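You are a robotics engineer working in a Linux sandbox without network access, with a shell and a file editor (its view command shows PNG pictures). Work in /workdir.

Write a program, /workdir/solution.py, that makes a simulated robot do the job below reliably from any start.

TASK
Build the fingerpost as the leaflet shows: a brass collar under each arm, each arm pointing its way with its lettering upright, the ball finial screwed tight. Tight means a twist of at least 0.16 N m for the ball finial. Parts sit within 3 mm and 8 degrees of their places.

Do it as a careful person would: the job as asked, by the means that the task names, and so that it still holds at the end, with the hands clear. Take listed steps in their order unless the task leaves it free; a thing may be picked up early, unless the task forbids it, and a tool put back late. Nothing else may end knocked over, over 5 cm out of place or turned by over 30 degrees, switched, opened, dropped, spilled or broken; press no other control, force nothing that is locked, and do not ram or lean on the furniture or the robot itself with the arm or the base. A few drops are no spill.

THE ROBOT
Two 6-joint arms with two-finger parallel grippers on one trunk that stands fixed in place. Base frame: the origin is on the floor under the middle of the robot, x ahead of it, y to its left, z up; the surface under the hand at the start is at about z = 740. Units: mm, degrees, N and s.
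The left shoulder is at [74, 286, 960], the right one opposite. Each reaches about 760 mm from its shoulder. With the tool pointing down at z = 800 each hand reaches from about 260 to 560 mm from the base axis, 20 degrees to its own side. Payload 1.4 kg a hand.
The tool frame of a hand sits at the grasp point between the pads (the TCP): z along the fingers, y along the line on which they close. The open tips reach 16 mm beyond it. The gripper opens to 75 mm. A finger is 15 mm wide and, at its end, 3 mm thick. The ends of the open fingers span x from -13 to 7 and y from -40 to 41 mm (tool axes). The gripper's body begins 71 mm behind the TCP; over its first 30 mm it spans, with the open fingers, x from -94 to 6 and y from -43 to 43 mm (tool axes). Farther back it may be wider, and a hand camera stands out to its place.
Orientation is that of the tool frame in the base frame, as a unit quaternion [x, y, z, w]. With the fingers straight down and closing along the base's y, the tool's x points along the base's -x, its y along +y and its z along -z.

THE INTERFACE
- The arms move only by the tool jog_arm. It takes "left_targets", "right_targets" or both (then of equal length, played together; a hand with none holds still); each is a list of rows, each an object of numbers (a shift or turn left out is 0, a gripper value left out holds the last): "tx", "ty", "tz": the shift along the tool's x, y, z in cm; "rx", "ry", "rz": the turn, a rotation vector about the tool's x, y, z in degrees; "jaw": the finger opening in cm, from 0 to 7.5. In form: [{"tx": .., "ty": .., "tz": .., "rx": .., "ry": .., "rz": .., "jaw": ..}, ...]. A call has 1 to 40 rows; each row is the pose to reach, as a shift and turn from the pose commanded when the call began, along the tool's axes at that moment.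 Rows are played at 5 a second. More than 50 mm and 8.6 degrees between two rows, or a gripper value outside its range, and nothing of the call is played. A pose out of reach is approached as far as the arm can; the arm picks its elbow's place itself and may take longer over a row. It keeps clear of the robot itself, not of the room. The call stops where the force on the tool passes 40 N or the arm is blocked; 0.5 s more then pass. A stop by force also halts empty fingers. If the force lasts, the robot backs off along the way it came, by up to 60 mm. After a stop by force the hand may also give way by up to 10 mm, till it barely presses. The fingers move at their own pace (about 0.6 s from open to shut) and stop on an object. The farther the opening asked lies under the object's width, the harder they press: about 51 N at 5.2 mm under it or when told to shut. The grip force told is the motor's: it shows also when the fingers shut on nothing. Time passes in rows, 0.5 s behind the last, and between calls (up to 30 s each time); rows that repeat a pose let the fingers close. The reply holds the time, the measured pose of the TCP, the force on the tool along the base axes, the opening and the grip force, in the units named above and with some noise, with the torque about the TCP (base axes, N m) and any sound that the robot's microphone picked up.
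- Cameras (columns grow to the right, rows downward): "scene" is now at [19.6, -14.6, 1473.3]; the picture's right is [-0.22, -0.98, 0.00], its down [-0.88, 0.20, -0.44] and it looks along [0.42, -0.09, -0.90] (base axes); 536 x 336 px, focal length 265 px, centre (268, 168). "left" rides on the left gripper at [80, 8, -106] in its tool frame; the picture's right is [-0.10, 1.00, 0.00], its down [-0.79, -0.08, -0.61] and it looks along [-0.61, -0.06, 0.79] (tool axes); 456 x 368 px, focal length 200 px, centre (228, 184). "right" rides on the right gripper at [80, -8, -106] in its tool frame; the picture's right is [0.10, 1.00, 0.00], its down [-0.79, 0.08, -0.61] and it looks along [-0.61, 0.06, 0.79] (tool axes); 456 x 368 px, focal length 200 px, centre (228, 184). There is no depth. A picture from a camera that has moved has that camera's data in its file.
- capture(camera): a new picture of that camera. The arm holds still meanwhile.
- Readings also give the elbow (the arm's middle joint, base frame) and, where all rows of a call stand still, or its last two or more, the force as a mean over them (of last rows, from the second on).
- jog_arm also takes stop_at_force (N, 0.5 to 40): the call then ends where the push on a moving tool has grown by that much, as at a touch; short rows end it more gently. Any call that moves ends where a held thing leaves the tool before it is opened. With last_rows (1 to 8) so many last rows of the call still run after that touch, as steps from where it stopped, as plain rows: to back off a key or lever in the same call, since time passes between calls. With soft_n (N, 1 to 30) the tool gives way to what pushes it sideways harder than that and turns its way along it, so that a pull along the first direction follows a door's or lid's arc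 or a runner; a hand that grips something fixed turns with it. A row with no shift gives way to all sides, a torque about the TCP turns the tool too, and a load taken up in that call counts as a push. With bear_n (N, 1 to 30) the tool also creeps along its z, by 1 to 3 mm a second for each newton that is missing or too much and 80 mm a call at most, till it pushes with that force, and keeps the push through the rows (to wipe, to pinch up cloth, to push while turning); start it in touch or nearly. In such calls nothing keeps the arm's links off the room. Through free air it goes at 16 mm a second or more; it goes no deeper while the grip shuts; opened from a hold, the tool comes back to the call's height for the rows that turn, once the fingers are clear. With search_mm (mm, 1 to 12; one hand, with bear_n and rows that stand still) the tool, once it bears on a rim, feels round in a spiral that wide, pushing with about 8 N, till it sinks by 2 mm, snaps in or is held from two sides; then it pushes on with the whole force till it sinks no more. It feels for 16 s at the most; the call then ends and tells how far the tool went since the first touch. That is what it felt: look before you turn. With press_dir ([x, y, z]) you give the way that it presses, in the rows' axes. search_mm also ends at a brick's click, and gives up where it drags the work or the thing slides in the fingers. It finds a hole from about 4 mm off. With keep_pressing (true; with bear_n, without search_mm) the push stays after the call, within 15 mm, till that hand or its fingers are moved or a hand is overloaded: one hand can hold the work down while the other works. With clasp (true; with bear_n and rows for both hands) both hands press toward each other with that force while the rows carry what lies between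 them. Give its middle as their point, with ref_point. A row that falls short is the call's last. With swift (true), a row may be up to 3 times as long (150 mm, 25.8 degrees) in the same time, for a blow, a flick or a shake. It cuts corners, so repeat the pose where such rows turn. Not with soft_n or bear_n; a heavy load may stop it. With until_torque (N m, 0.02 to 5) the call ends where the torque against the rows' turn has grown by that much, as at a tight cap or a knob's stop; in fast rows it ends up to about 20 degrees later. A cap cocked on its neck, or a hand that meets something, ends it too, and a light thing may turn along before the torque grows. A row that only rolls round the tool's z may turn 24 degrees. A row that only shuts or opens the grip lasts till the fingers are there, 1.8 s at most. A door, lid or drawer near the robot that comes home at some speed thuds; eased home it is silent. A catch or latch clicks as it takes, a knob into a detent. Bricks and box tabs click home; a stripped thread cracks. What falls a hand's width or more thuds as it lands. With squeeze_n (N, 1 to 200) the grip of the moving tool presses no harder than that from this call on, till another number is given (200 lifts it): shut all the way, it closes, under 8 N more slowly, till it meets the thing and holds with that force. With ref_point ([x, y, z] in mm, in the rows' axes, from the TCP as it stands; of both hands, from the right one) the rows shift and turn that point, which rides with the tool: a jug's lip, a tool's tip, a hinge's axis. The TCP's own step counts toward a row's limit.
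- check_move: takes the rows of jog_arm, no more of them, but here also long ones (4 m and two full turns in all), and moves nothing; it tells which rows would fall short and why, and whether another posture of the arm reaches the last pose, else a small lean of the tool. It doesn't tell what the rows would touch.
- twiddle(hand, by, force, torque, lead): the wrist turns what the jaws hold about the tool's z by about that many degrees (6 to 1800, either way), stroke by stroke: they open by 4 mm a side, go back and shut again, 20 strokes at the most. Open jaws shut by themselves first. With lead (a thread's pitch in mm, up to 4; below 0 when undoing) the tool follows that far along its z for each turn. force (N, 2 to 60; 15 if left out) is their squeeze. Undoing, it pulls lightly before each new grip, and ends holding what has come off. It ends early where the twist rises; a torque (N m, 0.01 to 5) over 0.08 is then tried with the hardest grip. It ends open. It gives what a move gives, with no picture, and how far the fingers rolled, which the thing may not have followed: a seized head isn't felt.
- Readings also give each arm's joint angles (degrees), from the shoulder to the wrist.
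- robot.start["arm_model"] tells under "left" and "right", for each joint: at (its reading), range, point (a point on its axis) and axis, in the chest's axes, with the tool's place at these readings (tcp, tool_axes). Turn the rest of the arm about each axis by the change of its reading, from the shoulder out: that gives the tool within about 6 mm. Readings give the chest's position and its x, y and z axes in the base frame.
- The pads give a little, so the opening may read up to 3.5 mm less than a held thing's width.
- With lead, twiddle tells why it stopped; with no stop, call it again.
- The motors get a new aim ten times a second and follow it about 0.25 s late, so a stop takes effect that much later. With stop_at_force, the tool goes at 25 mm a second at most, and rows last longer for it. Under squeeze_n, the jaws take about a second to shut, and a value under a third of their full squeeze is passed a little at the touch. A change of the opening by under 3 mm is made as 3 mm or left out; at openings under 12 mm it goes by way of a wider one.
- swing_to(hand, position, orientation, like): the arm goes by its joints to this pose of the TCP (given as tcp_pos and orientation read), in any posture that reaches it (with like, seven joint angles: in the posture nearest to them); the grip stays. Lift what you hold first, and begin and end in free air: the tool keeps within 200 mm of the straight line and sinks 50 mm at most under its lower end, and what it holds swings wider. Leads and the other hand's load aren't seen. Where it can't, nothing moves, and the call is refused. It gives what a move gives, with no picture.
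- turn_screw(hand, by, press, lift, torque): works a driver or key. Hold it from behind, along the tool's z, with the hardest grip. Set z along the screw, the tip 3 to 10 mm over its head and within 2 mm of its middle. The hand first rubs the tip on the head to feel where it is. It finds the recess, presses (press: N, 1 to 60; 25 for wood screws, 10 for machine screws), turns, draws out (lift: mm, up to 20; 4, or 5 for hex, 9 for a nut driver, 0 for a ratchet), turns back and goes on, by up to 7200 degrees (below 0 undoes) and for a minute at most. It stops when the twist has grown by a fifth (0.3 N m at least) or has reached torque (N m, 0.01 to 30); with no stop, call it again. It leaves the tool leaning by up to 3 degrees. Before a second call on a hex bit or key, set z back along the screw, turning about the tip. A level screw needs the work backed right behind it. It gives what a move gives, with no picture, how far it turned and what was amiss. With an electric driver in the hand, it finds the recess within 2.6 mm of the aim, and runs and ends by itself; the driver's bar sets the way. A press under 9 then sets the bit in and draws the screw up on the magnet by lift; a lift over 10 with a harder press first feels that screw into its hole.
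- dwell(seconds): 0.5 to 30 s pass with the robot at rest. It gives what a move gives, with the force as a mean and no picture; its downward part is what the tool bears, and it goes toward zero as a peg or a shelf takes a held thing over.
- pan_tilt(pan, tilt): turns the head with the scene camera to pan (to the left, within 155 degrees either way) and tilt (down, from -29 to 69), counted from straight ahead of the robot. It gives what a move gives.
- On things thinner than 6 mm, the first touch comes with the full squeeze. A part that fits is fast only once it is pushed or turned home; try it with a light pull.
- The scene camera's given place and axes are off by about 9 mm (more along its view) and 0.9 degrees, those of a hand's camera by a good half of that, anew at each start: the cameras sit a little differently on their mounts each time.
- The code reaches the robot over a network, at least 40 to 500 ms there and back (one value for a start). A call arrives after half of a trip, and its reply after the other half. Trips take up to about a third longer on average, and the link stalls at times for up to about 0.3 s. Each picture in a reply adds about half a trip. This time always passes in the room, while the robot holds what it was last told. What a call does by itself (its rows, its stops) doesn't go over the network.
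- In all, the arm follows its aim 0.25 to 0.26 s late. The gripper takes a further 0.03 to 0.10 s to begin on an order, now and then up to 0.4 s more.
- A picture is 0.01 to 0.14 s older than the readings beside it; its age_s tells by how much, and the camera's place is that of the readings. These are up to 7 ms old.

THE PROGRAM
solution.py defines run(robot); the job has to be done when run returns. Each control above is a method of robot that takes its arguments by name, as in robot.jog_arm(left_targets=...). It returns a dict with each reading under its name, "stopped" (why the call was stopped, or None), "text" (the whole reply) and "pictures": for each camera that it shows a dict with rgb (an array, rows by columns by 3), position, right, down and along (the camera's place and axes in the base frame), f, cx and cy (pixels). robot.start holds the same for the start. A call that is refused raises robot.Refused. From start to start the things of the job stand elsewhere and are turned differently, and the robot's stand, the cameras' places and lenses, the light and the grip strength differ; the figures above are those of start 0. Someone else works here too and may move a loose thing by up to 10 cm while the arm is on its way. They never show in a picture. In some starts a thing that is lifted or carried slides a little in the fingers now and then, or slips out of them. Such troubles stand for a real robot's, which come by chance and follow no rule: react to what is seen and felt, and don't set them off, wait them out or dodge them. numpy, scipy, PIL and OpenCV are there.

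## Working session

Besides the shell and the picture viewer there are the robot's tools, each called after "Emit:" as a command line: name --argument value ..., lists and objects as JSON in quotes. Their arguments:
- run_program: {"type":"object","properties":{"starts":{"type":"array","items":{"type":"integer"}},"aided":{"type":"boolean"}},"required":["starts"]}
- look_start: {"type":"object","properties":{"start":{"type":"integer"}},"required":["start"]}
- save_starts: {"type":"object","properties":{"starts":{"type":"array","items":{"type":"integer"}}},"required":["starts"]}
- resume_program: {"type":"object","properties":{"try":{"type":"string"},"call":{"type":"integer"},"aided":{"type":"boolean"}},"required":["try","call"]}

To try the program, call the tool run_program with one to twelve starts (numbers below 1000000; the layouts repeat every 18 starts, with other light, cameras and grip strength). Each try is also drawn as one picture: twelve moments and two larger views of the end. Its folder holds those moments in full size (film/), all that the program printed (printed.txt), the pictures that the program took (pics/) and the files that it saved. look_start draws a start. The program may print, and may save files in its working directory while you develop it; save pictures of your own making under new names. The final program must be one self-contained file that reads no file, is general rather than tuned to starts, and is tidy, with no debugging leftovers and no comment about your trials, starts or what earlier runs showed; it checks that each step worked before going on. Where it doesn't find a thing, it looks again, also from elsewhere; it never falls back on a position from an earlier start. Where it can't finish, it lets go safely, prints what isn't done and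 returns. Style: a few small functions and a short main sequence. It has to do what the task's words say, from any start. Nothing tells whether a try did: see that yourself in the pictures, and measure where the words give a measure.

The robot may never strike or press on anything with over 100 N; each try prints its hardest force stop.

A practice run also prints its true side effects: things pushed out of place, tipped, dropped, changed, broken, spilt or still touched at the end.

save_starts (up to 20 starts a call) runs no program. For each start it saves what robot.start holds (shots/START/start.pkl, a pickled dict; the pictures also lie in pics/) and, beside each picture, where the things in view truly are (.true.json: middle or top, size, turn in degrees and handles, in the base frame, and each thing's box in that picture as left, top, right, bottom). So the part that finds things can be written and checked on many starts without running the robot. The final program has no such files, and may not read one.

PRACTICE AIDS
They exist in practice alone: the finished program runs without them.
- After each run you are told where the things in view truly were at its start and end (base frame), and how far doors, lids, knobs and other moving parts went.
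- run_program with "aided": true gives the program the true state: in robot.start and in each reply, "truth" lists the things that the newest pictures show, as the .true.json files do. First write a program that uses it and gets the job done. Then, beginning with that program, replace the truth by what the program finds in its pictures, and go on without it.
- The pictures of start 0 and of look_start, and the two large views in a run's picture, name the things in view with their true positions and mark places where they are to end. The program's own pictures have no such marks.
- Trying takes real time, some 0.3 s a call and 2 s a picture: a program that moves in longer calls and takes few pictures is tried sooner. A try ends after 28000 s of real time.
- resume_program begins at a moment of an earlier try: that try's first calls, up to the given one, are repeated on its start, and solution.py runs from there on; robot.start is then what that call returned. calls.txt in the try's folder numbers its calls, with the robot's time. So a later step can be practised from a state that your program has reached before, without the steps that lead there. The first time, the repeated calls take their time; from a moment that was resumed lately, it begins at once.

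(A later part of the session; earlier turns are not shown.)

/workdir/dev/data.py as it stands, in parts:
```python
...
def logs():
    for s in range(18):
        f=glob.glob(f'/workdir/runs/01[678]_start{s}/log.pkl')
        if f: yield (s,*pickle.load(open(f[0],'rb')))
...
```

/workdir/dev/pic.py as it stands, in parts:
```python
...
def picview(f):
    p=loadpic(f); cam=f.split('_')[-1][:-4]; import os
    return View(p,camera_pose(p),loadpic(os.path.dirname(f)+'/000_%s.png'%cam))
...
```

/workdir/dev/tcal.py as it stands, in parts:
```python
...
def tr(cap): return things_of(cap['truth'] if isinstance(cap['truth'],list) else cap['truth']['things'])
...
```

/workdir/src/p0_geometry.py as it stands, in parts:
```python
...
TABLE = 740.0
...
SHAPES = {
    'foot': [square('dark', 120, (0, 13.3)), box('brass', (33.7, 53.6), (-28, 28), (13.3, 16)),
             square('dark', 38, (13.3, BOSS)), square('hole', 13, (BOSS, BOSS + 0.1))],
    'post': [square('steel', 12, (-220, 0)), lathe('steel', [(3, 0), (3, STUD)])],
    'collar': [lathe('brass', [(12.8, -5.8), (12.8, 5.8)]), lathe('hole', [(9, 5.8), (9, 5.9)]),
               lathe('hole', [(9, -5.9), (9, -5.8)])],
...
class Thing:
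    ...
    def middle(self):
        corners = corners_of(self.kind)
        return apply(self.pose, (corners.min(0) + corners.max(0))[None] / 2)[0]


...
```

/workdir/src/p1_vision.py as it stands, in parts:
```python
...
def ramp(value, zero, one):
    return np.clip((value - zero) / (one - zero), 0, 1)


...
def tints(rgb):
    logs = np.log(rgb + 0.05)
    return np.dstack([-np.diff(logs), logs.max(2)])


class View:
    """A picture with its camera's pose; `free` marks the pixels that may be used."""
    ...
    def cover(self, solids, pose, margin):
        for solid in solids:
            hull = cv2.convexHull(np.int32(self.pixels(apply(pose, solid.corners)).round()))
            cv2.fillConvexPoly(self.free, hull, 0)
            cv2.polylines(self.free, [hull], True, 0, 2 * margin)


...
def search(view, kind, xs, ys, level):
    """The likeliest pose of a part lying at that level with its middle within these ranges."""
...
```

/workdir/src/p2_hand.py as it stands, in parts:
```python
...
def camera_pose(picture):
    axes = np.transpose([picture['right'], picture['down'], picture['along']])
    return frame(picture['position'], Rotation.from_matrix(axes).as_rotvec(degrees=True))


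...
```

```bash
cd /workdir; cat src/p5_plan.py src/p6_steps.py solution.py
```

```text
from p4_calibrate import *
# ---------------------------------------------------------------- choosing grips

SPARE, LIFT = 22, 45  # the opening beyond a part's width; the height of the way down to it


class Grips:
    """The ways to hold a part: tool poses in its frame, openings, and the costs of taking and of fitting it so."""

    def __init__(self, kind):
        around, sides = np.arange(-180, 180, 5), range(0, 360, 90)
        blade, across = grid((45, 75, 100), [0], [0]), leaning((0, 180), around)
        families = {  # width, points held, turns, depth of the point between the fingers, fit for building
            'foot': [(38, 33 * Z, leaning(sides, range(0, 41, 5)), 5, True)],
            'post': [(12, -135 * Z, leaning(sides, around), depth, True) for depth in (6, 12)],
            'collar': [(26, 0 * Z, leaning(HEADINGS, around), 13.5, True)],
            'finial': [(32, 0 * Z, leaning(HEADINGS, around), 6, True)],
        }.get(kind, [(24, 0 * Z, across, 6, True), (12, blade, across, 6, False),
                     (26, blade, turn(X, 90) @ across, 7, False)])
        rows = [(pad, depth, width + SPARE, building) for width, points, turns, depth, building in families
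                for pad in products(frame(points), turns)]
        self.pads, self.depths, self.openings, building = map(np.array, zip(*rows))
        self.kind, self.poses = kind, self.pads @ frame(-X - np.outer(self.depths, Z))
        self.taking = np.where(self.fitting(self.poses, self.openings), 0, np.inf)
        lean = np.degrees(np.arccos(np.clip(-self.poses[:, 2, 2], -1, 1)))
        best = {'post': 72, 'foot': 20}.get(kind, 30)
        suits = building & (self.poses[:, 2, 0] <= 0.01) & (abs(lean - best) < 21)
        self.building = np.where(suits, self.taking + ((lean - best) / 15) ** 2, np.inf)

    def fitting(self, poses, openings):
        """Which grips keep the hand clear of the part itself."""
        return clearance(poses, hand_spheres(openings.max()), [Thing(self.kind, np.eye(4))]) > 5

    def add_awkward(self, pose, efforts_at, count=40000):
        """Adds grips askew, at the very tips or with little play, for a part that can't be taken otherwise."""
        index = RANDOM.choice(np.flatnonzero((pose @ self.poses)[:, 2, 2] < -0.45), count)
        turns = RANDOM.normal(0, 1, (count, 3)) * (20, 4, 20)
        depths, narrow = RANDOM.uniform(self.depths[index], 13.5), RANDOM.integers(0, 2, count)
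        heights = RANDOM.uniform(0, 5 * (self.kind in ARMS), count)
        tools = raised(pose @ self.pads[index] @ frame(rotation=turns) @ frame(-X - np.outer(depths, Z)), heights)
        skews = (norm(turns[:, ::2], axis=1) / 14) ** 2 * (self.kind != 'finial')
        costs = skews + (depths - self.depths[index]) ** 2 / 25 + 2 * narrow
        openings, poses = self.openings[index] - 10 * narrow, inv(pose) @ tools
        totals = costs + efforts_at(tools, openings).min(0)
        best = np.argsort(totals)[:min(250, np.isfinite(totals).sum())]
        best = best[self.fitting(poses[best], openings[best])] if len(best) else best
        self.poses, self.openings = np.vstack([self.poses, poses[best]]), np.append(self.openings, openings[best])
        self.taking, self.building = np.append(self.taking, costs[best]), np.append(self.building, best + np.inf)


def efforts(bench, tools, openings, things, level=TABLE, rise=LIFT):
    """For each hand and tool pose, the cost of gripping there after coming down by `rise`."""
    costs = np.full((2, len(tools)), np.inf)
    for opening in np.unique(openings):
        narrow, wide = hand_spheres(opening - 12), hand_spheres(opening)
        tips, body = np.vstack([narrow[narrow[:, 3] < 5], wide[wide[:, 3] < 5]]), wide[wide[:, 3] >= 5]
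        above = np.flatnonzero((openings == opening) & (tools[:, 2, 2] < 0))
        above = above[headroom(tools[above], body) > level - TABLE + 5]
        above = above[headroom(tools[above], tips) > level - TABLE - 0.5]
        for number, hand in enumerate(bench.hands if len(above) else ()):
            strain = hand.strain(raised(tools[above, None], np.array([0, rise]))).max(1)
            index, strain = above[np.isfinite(strain)], strain[np.isfinite(strain)]
            if len(index):
                forearms = hand.links(hand.joints_for(tools[index]))[2]
                wider = np.min([clearance(tools[index], body, things), clearance(forearms, FOREARM, things),
                                clearance(raised(tools[index], rise), body, things),
                                2 * (headroom(tools[index], body) + TABLE - level)], 0)
                gaps = np.minimum(clearance(tools[index], tips, things), wider / 2 - 1)
                costs[number, index] = np.where(gaps > 0.5, strain + 5 * np.exp(-abs(gaps) / 3), np.inf)
    return costs


def resting_places(bench, thing, count=40):
    """Some poses in which a part could be put down on the bare table."""
    stances = {'foot': [((0, 0, 0), 0)], 'finial': LYING['finial']}.get(thing.kind) or LYING[thing.kind][:1]
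    if thing.kind in ARMS and thing.pose[2, 2] < 0.7:
        stances = stances + [((0, -90, 0), 12)]
    places = [place for place in grid(np.arange(bench.edge + 70, 580, 20), np.arange(-460, 461, 20), [TABLE])
              if bench.level(place) == TABLE]
    poses = []
    for rotation, height in stances:
        stance = frame(height * Z, rotation)
        centred = frame(-Thing(thing.kind, stance).middle * (1, 1, 0)) @ stance
        some = frame(places, np.outer(RANDOM.uniform(0, 360, len(places)), Z)) @ centred
        room = clearance(some, part_spheres(thing.kind, np.eye(4)), bench.things(but=thing))
        poses += [some[i] for i in np.argsort(RANDOM.uniform(0, 20, len(some)) - room)[:count] if room[i] > 15]
    return poses


def plan(bench, thing, goals, rise):
    """The next move on a part's way to a goal: hand, grip, opening, target, and whether that is the goal.

    Where no grip suits both ends, the way leads by resting places on the table.
    """
    grips, things = Grips(thing.kind), bench.things(but=thing)

    def efforts_here(tools, openings):
        return efforts(bench, tools, openings, things, bench.level(thing.middle))

    def costs_at(poses, extra, rise=LIFT):
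        costs, usable = np.full((len(poses), 2, len(extra)), np.inf), np.isfinite(extra)
        for cost, pose in zip(costs, poses):
            tools = pose @ grips.poses[usable]
            cost[:, usable] = extra[usable] + efforts(bench, tools, grips.openings[usable], things, rise=rise)
        return costs

    taking = grips.taking + efforts_here(thing.pose @ grips.poses, grips.openings)
    if taking.min() > 2 or thing.kind == 'finial' and thing.pose[2, 2] < 0.7:
        grips.add_awkward(thing.pose, efforts_here)
        taking = grips.taking + efforts_here(thing.pose @ grips.poses, grips.openings)
    targets, costs = list(goals), costs_at(goals, grips.building, rise)
    if np.min(taking + costs) > 7:
        rests = resting_places(bench, thing)
        staging, onward = costs_at(rests, grips.taking / 10), costs.min(0)
        for _ in range(2):
            via_rests = staging + (5 + (staging + onward).min((1, 2)))[:, None, None]
            onward = np.minimum(onward, via_rests.min(0))
        targets, costs = targets + rests, np.concatenate([costs, via_rests])
    if not np.isfinite(np.min(taking + costs)):
        raise Trouble(f'no way to take the {thing.kind} part')
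    target, hand, grip = np.unravel_index(np.argmin(taking + costs), costs.shape)
    dbg('plan', thing.kind, 'hand', hand, 'cost %.1f' % np.min(taking + costs), 'take %.1f/%.1f' % (taking[hand, grip], grips.taking[grip]), 'w', grips.openings[grip], 'final' if target < len(goals) else 'stage', at(targets[target]), 'q', bench.hands[hand].joints_for(thing.pose @ grips.poses[grip]).round(), bench.hands[hand].joints_for(targets[target] @ grips.poses[grip]).round())  # dev
    return bench.hands[hand], grips.poses[grip], grips.openings[grip], targets[target], target < len(goals)
from p5_plan import *
# ---------------------------------------------------------------- taking and putting down

def pick(bench, hand, thing, grip, opening):
    """Takes a part, after a last look from just above it."""
    bench.park(*[other for other in bench.hands if other is not hand])
    hand.travel(raised(thing.pose @ grip, LIFT), bench.things(hand))
    hand.jaw(opening)
    hand.settle(raised(thing.pose @ grip, LIFT - 10), 3)
    view, pivot = hand.look(), at(thing.pose @ grip)
    guesses = nudged(thing.pose, RANDOM.normal(0, 1, (300, 6)) * (4, 4, 2, 0, 0, 1), pivot)
    rivals = [Thing(thing.kind, pose) for pose in (
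        thing.pose, likeliest(view, thing.kind, guesses, np.array([1.5, 1.5, 1, 0, 0, 0.5]), pivot)[1])]
    shares = [fit([view], rival, [4, 4, 3, 0.5, 0.5, 2], bench.built, pivot=pivot) for rival in rivals]
    dbg('pregrasp', thing.kind, np.round(shares, 2).tolist(), step_to(thing.pose, rivals[np.argmax(shares)].pose), error=rivals[np.argmax(shares)], view=view)  # dev
    if max(shares) < 0.5:
        raise Trouble(f'the {thing.kind} part has moved')
    thing.pose = rivals[np.argmax(shares)].pose
    hand.settle(raised(thing.pose @ grip, 16), 1.5)
    hand.settle(thing.pose @ grip, 1, 3)
    dbg('  grip', step_to(hand.pose, thing.pose @ grip), hand.force)  # dev
    hand.jaw(0)
    if hand.opening < 6:
        raise Trouble(f'the fingers missed the {thing.kind} part')
    bench.loose.remove(thing)
    hand.held = Thing(thing.kind, inv(grip))
    hand.settle(raised(hand.pose, LIFT), 8, 3)
    dbg('  lifted', hand.opening, hand.force)  # dev


def inspect(hand, view):
    """Measures how the part lies in the fingers."""
    world, view.pose = view.pose, inv(hand.pose) @ view.pose
    held, pad = hand.held, 8 * Z
    guesses = nudged(held.pose, RANDOM.normal(0, 1, (400, 6)) * (2.5, 1, 2.5, 0, 6, 0), pad)
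    rivals = [Thing(held.kind, pose) for pose in (
        held.pose, likeliest(view, held.kind, guesses, np.array([1, 0.5, 1, 0, 2, 0]), pad)[1])]
    shares = [fit([view], rival, [2, 1.5, 2, 0.7, 4, 0.7], pivot=pad) for rival in rivals]
    view.pose = world
    dbg('  inspect', np.round(shares, 2).tolist(), step_to(held.pose, rivals[np.argmax(shares)].pose))  # dev
    if max(shares) > 0.4:
        hand.held = rivals[np.argmax(shares)]


def let_go(hand, opening):
    """Opens the fingers and draws them back; gives the part as it was left."""
    thing, hand.held = Thing(hand.held.kind, hand.pose @ hand.held.pose), None
    hand.jaw(opening)
    hand.move(hand.pose @ frame(-50 * Z))
    return thing


def put(bench, hand, target, opening):
    """Sets the held part down on the table."""
    hand.travel(raised(target @ inv(hand.held.pose), LIFT), bench.things(hand))
    if hand.held.kind == 'finial' or target[2, 0] > 0.7:
        inspect(hand, hand.look())
    hand.settle(raised(target @ inv(hand.held.pose), 10), 2, 3)
    hand.move(raised(target @ inv(hand.held.pose), -4), 4)
    dbg('  put', step_to(hand.pose @ hand.held.pose, target), hand.force)  # dev
    bench.loose.append(let_go(hand, opening))
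    bench.loose[-1].pose = target


def take(bench, kind, goals, rise=LIFT):
    """Takes a part with a grip that suits one of the goals; gives the hand, the goal and the opening."""
    for _ in range(5):
        thing = bench.find(kind)
        hand, grip, opening, target, is_goal = plan(bench, thing, goals, rise)
        pick(bench, hand, thing, grip, opening)
        if is_goal:
            return hand, target, opening
        put(bench, hand, target, opening)
    raise Trouble(f'the {kind} part does not come to lie within reach')


# ---------------------------------------------------------------- the steps of the leaflet

def place_foot(bench):
    """Sets the foot where both hands reach the top of the post."""
    foot = next(thing for thing in bench.loose if thing.kind == 'foot')
    ideal = np.array([max(385, bench.edge + 60), 0, TABLE])
    places = frame(ideal + grid(range(0, 41, 10), range(-80, 81, 10), [0]))
    room = clearance(places, part_spheres('foot', np.eye(4)) + (0, 0, 0, 20), bench.things(but=foot))
    best = places[np.argmax(room - norm(at(places) - ideal, axis=1) / 3)]
    put(bench, *take(bench, 'foot', best @ twins('foot')))
    foot = bench.find('foot')
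    bench.loose.remove(foot)
    bench.built.append(foot)
import sys; sys.path.insert(0,'/workdir/dev')
from harness import *
from p6_steps import *
def run(robot):
    b=Bench(spy(robot)); b.survey()
    for h in b.hands: calibrate(b,h); b.park()
    checkpoint(b,'cal')
    place_foot(b); checkpoint(b,'foot')
    foot=b.built[0]
    hand,goal,op=take(b,'post',raised(foot.pose,POST_TOP)@twins('post'),50)
    hand.travel(raised(goal@inv(hand.held.pose),45),b.things(hand)); hand.settle(raised(goal@inv(hand.held.pose),42))
    b.goal=goal
    v=hand.look(); inspect(hand,v); dbg('hover',error=Thing('post',hand.pose@hand.held.pose),view=v)
    checkpoint(b,'post')
```

```bash
cd /workdir; cat dev/harness.py dev/truth.py dev/data.py dev/show.py dev/pic.py dev/tplan.py; ls runs | tail -30; du -sh runs shots; df -h . | tail -1
```

```text
"""dev only: truth comparison, logging, checkpoints"""
import builtins,time,os,copy
from truth import *
def out(*a):
    with open('log.txt','a') as f: print(*a,file=f)
class Spy:
    def __init__(s,robot): s._r=robot; s.start=robot.start; s.Refused=robot.Refused; s.n=0; s.t=0; s.truth=[]; s.last=None; s.pics=[]
    def __getattr__(s,k):
        f=getattr(s._r,k)
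        def g(**a):
            r=f(**a); s.n+=1; s.t=r.get('time',s.t)
            if 'truth' in r and k=='capture': T=r['truth']; s.raw=T if isinstance(T,list) else T['things']; s.truth=things_of(s.raw)
            if k=='capture': s.pics.append((s.n,a['camera'],r['pictures'][a['camera']]))
            else:
                s.last=r
                x=[l for l in r['text'].split('\n') if l and not l.startswith(('left','right','time','chest','head'))]
                if x: out('      [%d] %s'%(s.n,' | '.join(x)[:200]))
            del s.pics[:-3]
            return r
        return g
SPY=[None]; OFF=[np.zeros(3)]; SAVED=[0]
def true_of(t):
    c=[u for u in SPY[0].truth if u.kind==t.kind]
    return min(c,key=lambda u:norm(u.middle-t.middle)) if c else None
def err(t):
    u=true_of(t)
    if u is None: return ''
    d=t.middle-u.middle; ax=2 if t.kind in('post','finial') else 0
    a=np.degrees(np.arccos(np.clip(t.pose[:3,ax]@u.pose[:3,ax],-1,1)))
    return 'ERR %s'%(d-OFF[0])+('' if t.kind in('collar','finial','tray') else ' %.1f'%a)
def save(tag,**k):
    for v in k.values():
        for w in (v if isinstance(v,list) else [v]):
            if hasattr(w,'shades'): w.shades={}
    def small(v):
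        if isinstance(v,list): return [small(w) for w in v]
        if hasattr(v,'shades'): w=copy.copy(v); w.rgb=np.float16(v.rgb); w.neutral=(np.dstack([-np.diff(np.log(v.rgb+.05)),np.log(v.rgb+.05).max(2)])-v.tints)[0,0]; w.tints=None; w.free=np.uint8(v.free); return w.__dict__
        if hasattr(v,'kind'): return (v.kind,v.pose)
        return v
    os.makedirs('d',exist_ok=True); SAVED[0]+=1
    pickle.dump({a:small(b) for a,b in dict(k,truth=SPY[0].truth).items()},open('d/%04d_%s.pkl'%(SPY[0].n,tag),'wb'))
def dbg(*a,error=None,view=None):
    if a[0]=='calibrated' and a[1]=='right' and true_of(error): OFF[0]=error.middle-true_of(error).middle; a=a+('OFF',OFF[0])
    out('%4d %4.0fs'%(SPY[0].n,SPY[0].t),*a,err(error) if error is not None else '')
    if view is not None: save(a[0].strip(),view=view,thing=error)
builtins.dbg=dbg; builtins.save=save
def checkpoint(bench,tag):
    r=bench.robot; bench.robot=None
    for h in bench.hands: h.robot=None
    pickle.dump((bench,r.start,OFF[0],r.n),open('cp_%s.pkl'%tag,'wb')); bench.robot=r
    for h in bench.hands: h.robot=r
    dbg('CHECKPOINT',tag,'cpu %.0f'%time.process_time())
def restore(robot,f):
    bench,st,OFF[0],n=pickle.load(open(f,'rb')); r=SPY[0]=Spy(robot); r.start=st; r.n=n; bench.robot=r
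    rep=r.dwell(seconds=.5)
    for h in bench.hands: h.robot=r; h.note(rep)
    return bench
def spy(robot): SPY[0]=Spy(robot); return SPY[0]
import sys,json,glob,pickle; sys.path.insert(0,'/workdir/src')
from p0_geometry import *
np.set_printoptions(precision=1,suppress=True,linewidth=220)
def thing_of(t):
    n=t['name']; c=np.array(t['centre'],float)
    if t.get('size') is None: return None
    yaw,tilt=t['yaw'],t['tilt']; R=turn(Z,yaw)
    if 'foot' in n: return Thing('foot',frame(c-22*Z)@turn(Z,yaw-90))
    if n.endswith('sign arm'): return Thing(n.split()[0],frame(c)@R@turn(X,tilt)@frame(-59*X))
    if 'collar' in n and 'tray' not in n: return Thing('collar',frame(c)@R@turn(X,tilt))
    if 'post' in n and 'leaflet' not in n: return Thing('post',frame(c)@R@turn(X,tilt)@frame(105*Z))
    if 'finial' in n: return Thing('finial',frame(c)@R@turn(X,-tilt)@frame(5*Z))
    if 'tray' in n: return Thing('tray',frame([c[0],c[1],740])@turn(Z,yaw+90))
    if 'leaflet' in n: return Thing('leaflet',frame([c[0],c[1],740])@turn(Z,yaw+90)@frame(-96.5*X))
def things_of(ts): return [x for x in map(thing_of,ts) if x]
def layout(s):
    tr={}
    for f in glob.glob(f'/workdir/shots/{s}/pics/*.true.json'):
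        for t in json.load(open(f))['things']: tr[(t['name'],tuple(t['centre']))]=t
    return things_of(tr.values())
if __name__=='__main__':
  for s in range(18):
    L=layout(s); g=lambda k:[t for t in L if t.kind==k]
    f=lambda t,ax:'(%d,%d,%d)'%(*at(t.pose)[:2],yaw_of(t.pose[:3,ax]*(1 if ax==0 else -1)))
    print(s,'foot',*[f(t,0) for t in g('foot')],'green',*[f(t,0) for t in g('green')],'fin',*[f(t,2) for t in g('finial')],'leaf',*[f(t,0) for t in g('leaflet')],'trays',*[f(t,0) for t in g('tray')],'collars',*sorted(['(%d,%d)'%tuple(at(t.pose)[:2]) for t in g('collar') if at(t.pose)[2]<748]))
from truth import *
from p2_hand import *
def logs():
    for s in range(18):
        f=glob.glob(f'/workdir/runs/01[678]_start{s}/log.pkl')
        if f: yield (s,*pickle.load(open(f[0],'rb')))
class Fake:
    def __init__(s,st): s.start=st
from truth import *
from p1_vision import *
def draw(view,things,s=2,col=(0,255,0),im=None,gam=.7):
    if im is None: im=cv2.resize((255*np.clip(view.rgb[...,::-1]*(0.6+0.4*view.free[...,None]),0,1)**gam).astype('u1'),None,fx=s,fy=s,interpolation=cv2.INTER_CUBIC)
    for t in things:
        P=edge_matches(view,t,[],2)[0]
        for x,y in (view.pixels(apply(t.pose,P))+.5)*s-.5: cv2.circle(im,(int(round(x)),int(round(y))),0 if s<4 else 1,col,-1)
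    return im
def crop(view,things,r=45,s=4,centre=None,text='',**k):
    im=draw(view,things,s,**k); c=view.pixels((at(things[0].pose) if centre is None else centre)[None])[0]
    im=cv2.getRectSubPix(im,(2*r*s,2*r*s),tuple(float(v) for v in np.clip((c+.5)*s,0,2000))); cv2.putText(im,text,(2,12),0,.45,(0,255,255),1); return im
def sheet(ims,cols,f='/workdir/dev/m0.png'):
    ims=list(ims)
    while len(ims)%cols: ims.append(ims[0]*0)
    cv2.imwrite(f,np.vstack([np.hstack(ims[i:i+cols]) for i in range(0,len(ims),cols)]))
from show import *
from p2_hand import camera_pose
def loadpic(f):
    j=json.load(open(f.replace('.png','.json'))); j=dict(j); j['rgb']=cv2.imread(f)[...,::-1].copy(); return j
def picview(f):
    p=loadpic(f); cam=f.split('_')[-1][:-4]; import os
    return View(p,camera_pose(p),loadpic(os.path.dirname(f)+'/000_%s.png'%cam))
def unview(d):
    v=View.__new__(View); v.__dict__.update(d); v.rgb=np.float32(v.rgb); v.free=np.float32(v.free); v.tints=tints(v.rgb)-v.neutral; v.shades={}; return v
def load(f):
    d=pickle.load(open(f,'rb'))
    def big(v):
        if isinstance(v,list): return [big(w) for w in v]
        if isinstance(v,dict) and 'rgb' in v: return unview(v)
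        if isinstance(v,tuple) and len(v)==2 and isinstance(v[0],str): return Thing(*v)
        return v
    return {k:big(v) for k,v in d.items()}
from data import *
import builtins,time
builtins.dbg=lambda *a,**k:print('   ',*a)
from p5_plan import *
def full(s,st,log):
    cap=log[0][3]; T=things_of(cap['truth'] if isinstance(cap['truth'],list) else cap['truth']['things'])
    b=Bench(Fake(st)); L=layout(s); cams=pickle.load(open('/workdir/dev/scenecams.pkl','rb'))
    v=View(cap['pictures']['scene'],cams[s],st['pictures']['scene'])
    b.fixed=[Thing('leaflet',search(v,'leaflet',(180,900),(-620,620),TABLE)[1])]+[t for t in T if t.kind=='tray']
    b.loose=[t for t in T if t.kind not in('tray','leaflet')]
    f=[t for t in b.loose if t.kind=='finial'][0]; f.pose=search(v,'finial',f.middle[0]+(-20,20),f.middle[1]+(-20,20),b.level(f.middle))[1]
    return b
if __name__=='__main__':
  for s,st,log in logs():
    if sys.argv[1:] and str(s) not in sys.argv[1:]: continue
    b=full(s,st,log); print('start',s,'leaflet',at(b.fixed[0].pose),yaw_of(b.fixed[0].pose[:3,0]).round())
    def go(kind,goals,rise,seat=None):
        if kind not in [t.kind for t in b.loose]: return
        t=min([t for t in b.loose if t.kind==kind],key=lambda t:abs(t.middle[1]))
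        for k in range(4):
            t0=time.time()
            try: h,grip,w,target,fin=plan(b,t,goals,rise)
            except Trouble as e: print('   !!!!',e); target=goals[0]; break
            t.pose=target
            if time.time()-t0>3: print('      %.0fs'%(time.time()-t0))
            if fin: break
        b.loose.remove(t); b.built.append(t); t.pose=target if seat is None else frame((0,0,seat-at(target)[2]))@target; return t
    foot=go('foot',products(frame((max(385,b.edge+60),0,TABLE)),twins('foot')),45)
    post=go('post',products(raised(foot.pose,POST_TOP),twins('post')),50)
    top=at(post.pose)[2]
    for i,(c,a) in enumerate(ARMS.items()):
        z=TABLE+BOSS+TIER*i
        r=max(z+6+3,top+6-55); go('collar',products(frame((0,0,r-TABLE))@foot.pose,twins('collar')),top+30-r,z+6)
        r=max(z+25+3,top+13-55); go(c,products(frame((0,0,r-TABLE))@foot.pose@turn(Z,a)),top+37-r,z+25)
    go('finial',products(raised(post.pose,32),twins('finial')),20)
009_start0
010_start0
011_start0
012_start0
013_start0
014_start0
015_start0
016_start1
016_start14
016_start3
016_start6
017_start0
017_start10
017_start11
017_start12
017_start13
017_start15
017_start2
017_start4
017_start5
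017_start7
017_start8
017_start9
018_start16
018_start17
019_start8
020_start16
021_start0
021_start12
021_start16
875M	runs
41M	shots
/dev/vda        252G  2.8G   79G   4% /
```

```bash
cd /workdir; ls runs/021_start0 runs/021_start0/d 2>/dev/null | head -60; cat runs/021_start0/log.txt | cut -c1-220; cat shots/0/*scene*.true.json | head -c 3000
```

```text
runs/021_start0:
calls.txt
cp_cal.pkl
cp_foot.pkl
d
film
film.png
pics
printed.txt
solution.py

runs/021_start0/d:
0047_pregrasp.pkl
0070_pregrasp.pklcat: runs/021_start0/log.txt: No such file or directory
cat: 'shots/0/*scene*.true.json': No such file or directory
```

View /workdir/start0/pics/000_scene.png

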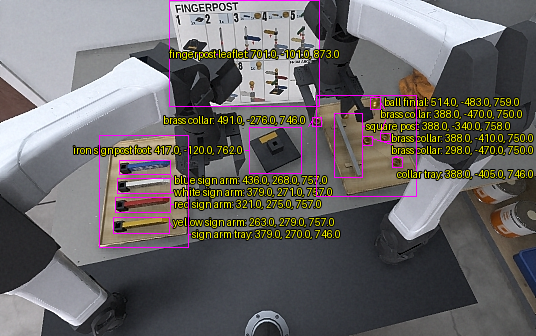

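```bash
cd /workdir; cat runs/021_start0/printed.txt | cut -c1-200; ls runs/021_start0/pics | head -80; cd dev; python truth.py
```

```text
   4    8s spot leaflet 0.32 [ 599.9 -227.8  740. ] 
   4    8s spot tray 0.42 [ 384.3 -411.6  740. ] 
   4    8s spot tray 0.42 [385.5 272.3 740. ] 
   4    8s spot foot 0.81 [ 419.1 -123.9  740. ] 
   4    8s spot blue 0.4 [448.4 330.1 756. ] 
   4    8s spot yellow 0.63 [272.  342.4 756. ] 
   4    8s spot green 0.5 [624.2 302.4 756. ] 
   4    8s spot red 0.49 [330.9 339.  756. ] 
   4    8s spot white 0.38 [388.2 333.7 756. ] 
   4    8s spot post 0.49 [ 491.2 -350.7  758. ] 
   4    8s spot finial 0.58 [ 508.6 -491.4  759. ] 
   4    8s spot collar 0.72 [ 382.7 -476.9  749. ] 
   4    8s spot collar 0.69 [ 291.6 -475.7  749. ] 
   4    8s spot collar 0.63 [ 383.4 -416.2  749. ] 
   4    8s spot collar 0.46 [ 488.9 -283.4  749. ] 
   4    8s spot collar 0.48 [ 494.1 -384.4  749. ] 
   6   22s cal [  3.8  18.1  82.7  75.  -39.7 -84.8] 0.85 [-16.    9.1   3.4  -0.3   3.7  -0.2] 
   8   24s cal [ 47.4  37.1  71.5  73.9   8.3 -73.1] 0.95 [-10.   -3.5   3.1  -1.5   1.3  -1.1] 
  10   28s cal [ 13.3   6.5 113.8  29.9 -27.4 -39.5] 0.81 [-6.3  8.5 -0.6  0.7  3.3 -0.8] 
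  12   30s cal [ 26.8  32.4  55.1  82.1  -4.4 -17.4] 0.89 [-7.   5.3  3.3 -0.6  2.1 -0.9] 
  14   32s cal [26.8 20.4 89.1 51.3  3.5 10.7] 0.9 [ 0.9  3.8  1.3  0.2  1.4 -0.8] 
  16   34s cal [ 36.7   3.  118.8  24.4  22.5  30.7] 0.71 [ 4.3  2.6  0.8  0.4  1.6 -0.5] 
  18   37s cal [ 6.3 41.4 64.2 77.9 -9.1 65.6] 0.94 [ 1.8 -2.3  1.6 -0.6  1.8 -1.2] 
  20   40s cal [46.7 13.2 89.  66.9 37.4 73.5] 0.9 [ 9.  -5.3  2.5 -0.3 -0.6 -0.1] 
  20   40s calibrated right 0.49 [-0.   1.3 -0.  -2.2 -0.5 -2.5 -0.6 -0.2  1.7 -0.  -1.1 -0.   0.5 -5.8 -2.3  0.4 -0.2 -0.3] OFF [7.4 1.  0. ] ERR [0. 0. 0.] 0.6
  20   40s plates [[4.57, 1.68, 1.66, 1.65]] 
  24   52s cal [-62.4  40.5  49.3  68.3 -33.6 -55.5] 0.86 [ 2.2 15.  -4.2  3.4  0.2  0.8] 
  26   53s cal [-58.   37.1  71.1  40.1 -25.7 -36.2] 0.82 [ 4.2 10.3 -8.3  3.   0.2  1.1] 
  28   55s cal [-53.9  44.1  52.4  58.6 -17.3 -35.3] 0.83 [ 0.6 10.8 -7.9  3.1  0.6  0.8] 
  30   57s cal [-50.   29.9  84.8  25.5  -2.5  -4.5] 0.71 [-3.7  8.3 -9.   2.8  0.7  0.9] 
  32   58s cal [-49.5  38.9  62.   48.   -1.8  -4. ] 0.75 [-5.2  9.8 -7.1  3.   0.9  0.6] 
  34   60s cal [-46.5  51.3  39.7  61.7  14.6  24.5] 0.81 [-8.7  9.3 -5.7  2.4  0.8  0.4] 
  36   61s cal [-40.1  26.3  75.4  43.7  22.   28.1] 0.83 [ -8.9   8.4 -10.6   2.2   1.1   0.6] 
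  38   63s cal [-36.5  49.4  46.2  66.4  37.4  62.3] 0.8 [-10.7   9.   -6.1   1.6   1.    0.3] 
  38   63s calibrated left 0.44 [ 0.   1.2 -0.3 -2.3  0.9 -0.  -2.7  1.6  2.6 -0.1 -1.2  0.   3.9 -2.4 -2.5  0.1 -0.1 -0.3] ERR [ 0. -0. -0.] 0.6
  40   70s CHECKPOINT cal cpu 14 
  42   74s locate foot 30 0.72 0.91 ERR [ 0.2  0.1 -1.4] 0.6
  42   74s plan foot hand 0 cost 0.0 take 0.0/0.0 w 60 final [385.   0. 740.] q [27. 35. 94. 33.  4. 13.] [44. 42. 80. 45. 14. 45.] 
  47   78s pregrasp foot [0.81, 0.76] [0.2 0.4 0.6 0.  0.1 0.1] ERR [ 0.4  0.5 -0.8] 0.7
  51   82s   grip [-0.   1.   0.5 -0.1  0.1  0. ] [ 5.7  4.1 -3.7] 
  55   87s   lifted 38.0 [ -4.6  -2.6 -15.7] 
  60   93s   put [-2.4 -2.6 -4.7 -0.7  0.5  0.1] [  1.6   1.1 -13.6] 
  64   98s locate foot 30 0.82 0.94 ERR [-0.6 -1.2 -0.4] 0.2
  64   98s CHECKPOINT foot cpu 15 
  66  101s locate post 30 0.58 0.95 ERR [-3.9 -1.5  1.4] 179.5
  66  101s   beside tray 0.58 ERR [-5.8 -2.6  0. ]
  66  101s   beside rests 0.68 
  66  101s   beside collar 0.95 ERR [ 1.4 -1.6 -1.1]
  66  101s plan post hand 0 cost 5.3 take 0.0/0.0 w 34 stage [ 400.8 -186.6  746. ] q [-6. 43. 82. 57.  1. -3.] [ 49.  28. 113.  41.  -0. -90.] 
  70  106s pregrasp post [0.97, 0.98] [-11.6  -0.1   2.8   0.1   0.1   0.1] ERR [-15.5  -1.5   4. ] 179.5
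  77  112s   grip [ 2.6  0.6  2.4 -0.2 -0.3  0. ] [-5.3  1.   0.2] 
  79  115s   lifted 11.2 [ 0.2 -0.5 -2.3] 
  83  123s   put [-2.  -1.  -3.4  0.1  0.3 -0.5] [-0.9 -2.1  7.7] 
  87  130s locate post 30 0.24 0.92 ERR [ 7.8 -6.9  0.1] 179.5
  87  130s locate post 130 0.24 0.92 ERR [ 7.8 -6.9  0.1] 179.5
  90  136s spot blue 0.4 [453.6 335.2 756. ] 
  90  136s spot yellow 0.63 [277.2 347.3 756. ] 
  90  136s spot green 0.5 [629.4 307.4 756. ] 
  90  136s spot red 0.5 [336.3 344.2 756. ] 
  90  136s spot white 0.39 [393.3 338.3 756. ] 
  90  136s spot post 0.16 [652.  529.9 758. ] 
  90  136s spot finial 0.58 [ 513.8 -486.2  759. ] 
  90  136s spot collar 0.72 [ 388.2 -472.3  749. ] 
  90  136s spot collar 0.67 [ 297.1 -471.   749. ] 
  90  136s spot collar 0.66 [ 388.8 -411.4  749. ] 
  90  136s spot collar 0.61 [ 497.7 -376.8  749. ] 
  90  136s spot collar 0.42 [ 494.  -278.6  749. ] 
  92  146s locate post 30 0.2 0.71 ERR [394.7 732.2   0.2] 75.4
  92  146s locate post 130 0.2 0.69 ERR [421.5 752.    0.9] 104.6
  95  152s spot blue 0.41 [451.7 333.3 756. ] 
  95  152s spot yellow 0.59 [276.5 345.7 756. ] 
  95  152s spot green 0.5 [628.9 306.  756. ] 
  95  152s spot red 0.53 [335.5 341.2 756. ] 
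  95  152s spot white 0.34 [392. 339. 756.] 
  95  152s spot post 0.14 [ 248.2 -272.5  758. ] 
  95  152s spot finial 0.57 [ 510.7 -485.2  759. ] 
  95  152s spot collar 0.79 [ 386.1 -473.4  749. ] 
  95  152s spot collar 0.79 [ 386.5 -412.5  749. ] 
  95  152s spot collar 0.72 [ 495.9 -378.5  749. ] 
  95  152s spot collar 0.52 [ 492.9 -279.5  749. ] 
  95  152s spot collar 0.14 [812.4  29.7 749. ] 
  97  162s locate post 30 0.13 0.57 ERR [  61.2 -173.7   -0. ] 141.4
  97  162s locate post 130 0.1 0.53 ERR [  95.3 -173.6   -0. ] 140.4
 100  168s spot blue 0.42 [454.  335.4 756. ] 
 100  168s spot yellow 0.22 [337.3 342.4 755. ] 
 100  168s spot green 0.5 [629.3 307.3 756. ] 
 100  168s spot red 0.2 [393.1 343.  756. ] 
 100  168s spot white 0.21 [755.3  71.2 756. ] 
 100  168s spot post 0.31 [401.3 359.6 758. ] 
 100  168s spot finial 0.56 [ 517.8 -486.4  759. ] 
 100  168s spot collar 0.57 [ 391.7 -410.   749. ] 
 100  168s spot collar 0.55 [ 390.6 -471.3  749. ] 
 100  168s spot collar 0.56 [ 300.3 -470.4  749. ] 
 100  168s spot collar 0.53 [ 500.5 -376.   749. ] 
 100  168s spot collar 0.34 [ 495.9 -276.6  749. ] 
 102  178s locate post 30 0.31 0.39 ERR [ 81.4 366.2  12. ] 124.6
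 102  178s locate post 130 0.38 0.51 ERR [ 80.8 358.   12. ] 55.0
 105  184s spot blue 0.4 [453.2 335.1 756. ] 
 105  184s spot yellow 0.63 [276.9 346.6 756. ] 
 105  184s spot green 0.5 [629.3 307.  756. ] 
 105  184s spot red 0.49 [336.6 343.2 756. ] 
 105  184s spot white 0.22 [752.4  65.9 756. ] 
 105  184s spot post 0.12 [694.5   0.  758. ] 
 105  184s spot finial 0.57 [ 514.2 -486.4  759. ] 
 105  184s spot collar 0.71 [ 387.9 -472.3  749. ] 
 105  184s spot collar 0.7 [ 297.6 -471.3  749. ] 
 105  184s spot collar 0.65 [ 388.9 -411.4  749. ] 
 105  184s spot collar 0.56 [ 497.7 -376.7  749. ] 
 105  184s spot collar 0.36 [ 495.7 -278.3  749. ] 
 108  197s locate post 30 0.13 0.24 ERR [508.4 128.5  -0. ] 165.4
 108  197s locate post 130 0.21 0.35 ERR [486.5  96.3  -0. ] 164.1
Traceback (most recent call last):
  File "solution.py", line 10, in run
    hand,goal,op=take(b,'post',raised(foot.pose,POST_TOP)@twins('post'),50)
                 ~~~~^^^^^^^^^^^^^^^^^^^^^^^^^^^^^^^^^^^^^^^^^^^^^^^^^^^^^^
  File "/workdir/src/p6_steps.py", line 68, in take
    thing = bench.find(kind)
  File "/workdir/src/p3_bench.py", line 136, in find
    raise Trouble(f'no {kind} part in sight')
p0_geometry.Trouble: no post part in sight
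000_left.json
000_left.png
000_right.json
000_right.png
000_scene.json
000_scene.png
005_scene.json
005_scene.png
008_right.json
008_right.png
010_right.json
010_right.png
013_right.json
013_right.png
015_right.json
015_right.png
017_right.json
017_right.png
020_right.json
020_right.png
022_right.json
022_right.png
025_right.json
025_right.png
030_left.json
030_left.png
032_left.json
032_left.png
035_left.json
035_left.png
037_left.json
037_left.png
039_left.json
039_left.png
042_left.json
042_left.png
044_left.json
044_left.png
046_left.json
046_left.png
052_right.json
052_right.png
057_right.json
057_right.png
078_right.json
078_right.png
081_right.json
081_right.png
085_right.json
085_right.png
106_right.json
106_right.png
109_scene.json
109_scene.png
112_left.json
112_left.png
115_scene.json
115_scene.png
118_right.json
118_right.png
121_scene.json
121_scene.png
124_left.json
124_left.png
127_scene.json
127_scene.png
131_left.json
131_left.png
0 foot (417,-120,15) green (616,303,59) fin (510,-479,-41) leaf (605,-87,-8) trays (388,-405,0) (379,270,-4) collars (491,-276)
1 foot (416,42,-104) green (508,284,95) fin (664,-218,-169) leaf (601,137,3) trays (388,-305,0) (382,377,-4) collars
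2 foot (470,-65,-42) green (597,352,-64) fin (525,-473,161) leaf (624,-196,2) trays (386,-403,0) (388,265,0) collars (402,-232) (483,-226)
3 foot (513,-17,66) green fin (622,-439,-4) leaf trays (479,344,1) (488,-355,0) collars (403,-134) (631,-177)
4 foot (441,95,-62) green (643,221,-108) fin (571,-440,-91) leaf trays (438,-355,0) (442,342,3) collars (438,-193) (507,-142)
5 foot (446,21,-79) green (603,263,-151) fin (579,-341,-100) leaf trays (388,-305,0) (387,369,0) collars (543,-173)
6 foot (520,-58,167) green (688,203,26) fin (758,-327,97) leaf trays (485,-395,-2) (483,229,0) collars
7 foot (479,17,-116) green (672,295,-18) fin (566,-395,40) leaf trays (438,-305,0) (438,365,0) collars (450,-175) (540,-176)
8 foot (442,-6,-4) green (620,259,26) fin (586,-271,166) leaf trays (383,302,-1) (388,-355,0) collars (461,-185)
9 foot (512,-38,-143) green (694,328,26) fin leaf trays (488,315,0) (488,-355,0) collars (551,-167) (632,-220)
10 foot (374,92,-148) green (685,383,9) fin (748,-256,40) leaf trays (438,-355,0) (438,315,0) collars (457,-183)
11 foot (523,-6,52) green (680,253,-136) fin leaf trays (488,-305,0) (481,354,0) collars (452,-123) (636,-172)
12 foot (586,40,-28) green (602,494,-85) fin (685,-183,6) leaf trays (492,424,5) (488,-255,0) collars (402,-52) (485,-95)
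13 foot (533,153,43) green (685,469,136) fin (626,-347,87) leaf trays (488,-255,0) (484,382,4) collars (464,-85)
14 foot (527,150,-177) green (755,394,-106) fin (646,-278,-177) leaf trays (479,435,0) (505,-246,4) collars (513,-57)
15 foot (515,24,87) green (708,486,102) fin (667,-163,-30) leaf trays (435,-265,1) (440,425,-4) collars (374,-80)
16 foot (462,-4,-102) green (546,323,75) fin (590,-337,-46) leaf trays (456,-258,3) (433,419,-10) collars (334,-37) (537,-105)
17 foot (529,-65,-40) green (637,189,-95) fin (638,-308,-134) leaf trays (436,266,1) (438,-405,0) collars (430,-193) (511,-184)
```

```bash
cd /workdir/dev; export OMP_NUM_THREADS=1; for s in 12 16; do grep -n "post" ../runs/021_start$s/printed.txt | head -8 | cut -c1-160; ls ../runs/021_start$s/pics/*.png | tail -22 | xargs -n1 basename | tr '\n' ' '; echo; done; cat tscene.py; cat t.py
```

```text
10:   4    6s spot post 0.51 [ 559.5 -200.7  758. ] 
45:  67  108s locate post 30 0.76 0.97 ERR [-8.8 -2.2 -0.5] 179.2
56:    hand,goal,op=take(b,'post',raised(foot.pose,POST_TOP)@twins('post'),50)
63:p0_geometry.Trouble: no way to take the post part
000_scene.png 005_scene.png 008_right.png 010_right.png 012_right.png 015_right.png 017_right.png 019_right.png 022_right.png 024_right.png 030_left.png 032_left.png 034_left.png 037_left.png 039_left.png 041_left.png 044_left.png 046_left.png 051_left.png 055_left.png 080_left.png 083_right.png 
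10:   4    8s spot post 0.59 [ 558.3 -185.8  758. ] 
45:  68  112s locate post 30 0.62 0.98 ERR [-10.2  -0.2  -0.7] 178.3
49:  68  112s plan post hand 0 cost 5.6 take 0.0/0.0 w 34 stage [418.  -68.3 746. ] q [14. 47. 72. 51. -1. 13.] [ 56.  44.  81.  50.  -7. -83.] 
50:  74  124s pregrasp post [0.98, 0.98] [-2.5 -1.1  3.4  0.1  0.1 -0.2] ERR [-12.7  -1.6   2.4] 178.1
54:  88  145s locate post 30 0.23 0.81 ERR [ 8.3 -8.5  0.2] 178.4
55:  88  145s locate post 130 0.23 0.81 ERR [ 8.3 -8.5  0.2] 178.4
61:  91  154s spot post 0.16 [214.7  92.1 758. ] 
68:  93  165s locate post 30 0.15 0.51 ERR [-109.9  -11.4   -0. ] 127.3
033_left.png 035_left.png 037_left.png 040_left.png 042_left.png 044_left.png 047_left.png 049_left.png 056_right.png 064_left.png 082_left.png 085_right.png 092_right.png 109_right.png 113_scene.png 116_right.png 119_scene.png 122_right.png 125_scene.png 127_right.png 131_scene.png 133_left.png 
from data import *
from show import *
import time
cams=pickle.load(open('scenecams.pkl','rb')); ims=[]
for s,st,log in logs():
    cap=log[0][3]; p=cap['pictures']['scene']; v=View(p,cams[s],st['pictures']['scene']); T=things_of(cap['truth'] if isinstance(cap['truth'],list) else cap['truth']['things'])
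    F=[]; out=[]; t0=time.time()
    for k in ['leaflet','foot',*ARMS,'post','finial']+['collar']*6+['tray']*2:
        if k=='tray' and F[-1].kind!='tray': v=View(p,cams[s],st['pictures']['scene'])
        sc,pose=search(v,k,(200,900),(-620,620),TABLE+{'post':12,'leaflet':0,'tray':0,'foot':0}.get(k,3)); t=Thing(k,pose); F.append(t); v.cover(SHAPES[k],pose,1)
        c=[u for u in T if u.kind==k]
        if c:
            u=min(c,key=lambda u:norm(u.middle-t.middle)); ax=2 if k in('post','finial') else 0
            a=(yaw_of(u.pose[:3,ax])-yaw_of(t.pose[:3,ax])+180)%360-180
            out.append('%s %.2f %d%s'%(k[:3],sc,norm(u.middle-t.middle),'' if k=='collar' or k in('finial','post','tray') or abs(a)<8 else '/%d'%a)+('S' if k in ARMS and pose[2,2]<.5 else ''))
        else: out.append('%s %.2f'%(k[:3],sc))
    print(s,'%.0fs'%(time.time()-t0),' | '.join(out),flush=True)
    ims.append(draw(View(p,cams[s],st['pictures']['scene']),F,2)[150:600,150:950])
sheet(ims[:9],3)
from tcal import *
from pic import *
import p1_vision
for G in((4.5,.5,0),(4.5,.3,2),(3,.2,3.5),(2,0,4)):
  p1_vision.GREYS['steel']=G; o=[]
  for f,m in(('021_start0/pics/109_scene.png',(300,-109)),('021_start0/pics/127_scene.png',(300,-109)),(sorted(glob.glob('/workdir/runs/021_start16/pics/*scene.png'))[2][14:],(344,15)),('021_start0/pics/106_right.png',(300,-109))):
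    v=picview('/workdir/runs/'+f); sc,p=search(v,'post',(180,900),(-620,620),TABLE) if 'scene' in f else search(v,'post',(270,330),(-140,-80),TABLE); t=Thing('post',p); v.cover(SHAPES['post'],p,2); s2=search(v,'post',(180,900),(-620,620),TABLE)[0]
    o.append('%.2f/%.2f(%d)'%(sc,s2,norm(t.middle[:2]-m)))
  for s,st,log in logs():
    if s>7: break
    p=log[0][3]['pictures']['scene']; v=View(p,camera_pose(p),st['pictures']['scene']); u=[t for t in tr(log[0][3]) if t.kind=='post'][0]
    sc,p=search(v,'post',(180,900),(-620,620),TABLE+12); t=Thing('post',p); v.cover(SHAPES['post'],p,2); s2=search(v,'post',(180,900),(-620,620),TABLE)[0]
    o.append('%.2f/%.2f(%d)'%(sc,s2,norm(t.middle-u.middle)))
  print(G,*o,flush=True)
```

```bash
cd /workdir/dev; export OMP_NUM_THREADS=1; cat > t.py <<'E'
from tcal import *
from pic import *
import p1_vision
def mk(wg,wb,wc,k,win):
  def shade(self,paint):
    if paint!='steel': return old(self,paint)
    if paint in self.shades: return self.shades[paint]
    around=cv2.medianBlur(np.uint8(np.clip(128+60*self.tints,0,255)),win)/60-128/60
    col=np.minimum(norm(self.tints[...,:2],axis=2),0.22); grey=1-ramp(norm(around[...,:2],axis=2),0.04,k)
    s=-wg*col+wb*self.tints[...,2]+wc*grey*np.minimum(abs(self.tints[...,2]-around[...,2]),0.3)
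    return self.shades.setdefault(paint,np.float32(s))
  return shade
old=View.shade
L=list(logs())[:6]
for G in((4.5,.3,4,.12,41),(4.5,.3,5,.12,25),(3.5,.3,5,.1,31)):
  View.shade=mk(*G); o=[]
  for f,m in(('021_start0/pics/109_scene.png',(300,-109)),('021_start0/pics/127_scene.png',(300,-109)),('021_start16/pics/113_scene.png',(344,15)),('021_start16/pics/119_scene.png',(344,15)),('021_start0/pics/106_right.png',(300,-109)),('021_start16/pics/109_right.png',(344,15))):
    v=picview('/workdir/runs/'+f); sc,p=search(v,'post',(180,900),(-620,620),TABLE) if 'scene' in f else search(v,'post',m[0]+np.array((-30,30)),m[1]+np.array((-30,30)),TABLE); t=Thing('post',p); v.cover(SHAPES['post'],p,2); s2=search(v,'post',(180,900),(-620,620),TABLE)[0]
    o.append('%.2f/%.2f(%d)'%(sc,s2,norm(t.middle[:2]-m)))
  for s,st,log in L:
    p=log[0][3]['pictures']['scene']; v=View(p,camera_pose(p),st['pictures']['scene']); u=[t for t in tr(log[0][3]) if t.kind=='post'][0]
    sc,p=search(v,'post',(180,900),(-620,620),TABLE+12); t=Thing('post',p); v.cover(SHAPES['post'],p,2); s2=search(v,'post',(180,900),(-620,620),TABLE)[0]
    o.append('%.2f/%.2f(%d)'%(sc,s2,norm(t.middle-u.middle)))
  print(G,*o,flush=True)
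E
python t.py; python - <<'E'
import cv2,numpy as np
R='/workdir/runs/'
a=[cv2.imread(R+f) for f in('021_start0/pics/106_right.png','021_start16/pics/109_right.png','021_start16/pics/085_right.png')]
b=[cv2.imread(R+f) for f in('021_start0/pics/109_scene.png','021_start16/pics/113_scene.png')]
top=np.hstack(a); bot=np.hstack(b); bot=np.pad(bot,((0,0),(0,top.shape[1]-bot.shape[1]),(0,0)))
cv2.imwrite('/workdir/dev/m0.png',np.vstack([top,bot]))
E
```

```text
(4.5, 0.3, 4, 0.12, 41) 0.66/0.37(2) 0.68/0.38(2) 0.39/0.34(276) 0.36/0.35(2) 0.43/0.37(5) 0.38/0.41(30) 0.43/0.36(19) 0.52/0.37(14) 0.49/0.37(15) 0.42/0.26(15) 0.49/0.34(8) 0.49/0.32(10)
(4.5, 0.3, 5, 0.12, 25) 0.74/0.45(4) 0.76/0.45(2) 0.45/0.57(276) 0.51/0.39(6) 0.68/0.42(1) 0.59/0.51(29) 0.42/0.43(993) 0.45/0.32(188) 0.45/0.43(203) 0.35/0.30(203) 0.37/0.36(619) 0.35/0.35(188)
(3.5, 0.3, 5, 0.1, 31) 0.74/0.44(3) 0.76/0.45(2) 0.43/0.56(276) 0.49/0.39(6) 0.57/0.38(1) 0.54/0.52(29) 0.43/0.41(192) 0.43/0.30(188) 0.43/0.41(203) 0.29/0.25(898) 0.42/0.36(246) 0.34/0.32(189)
```

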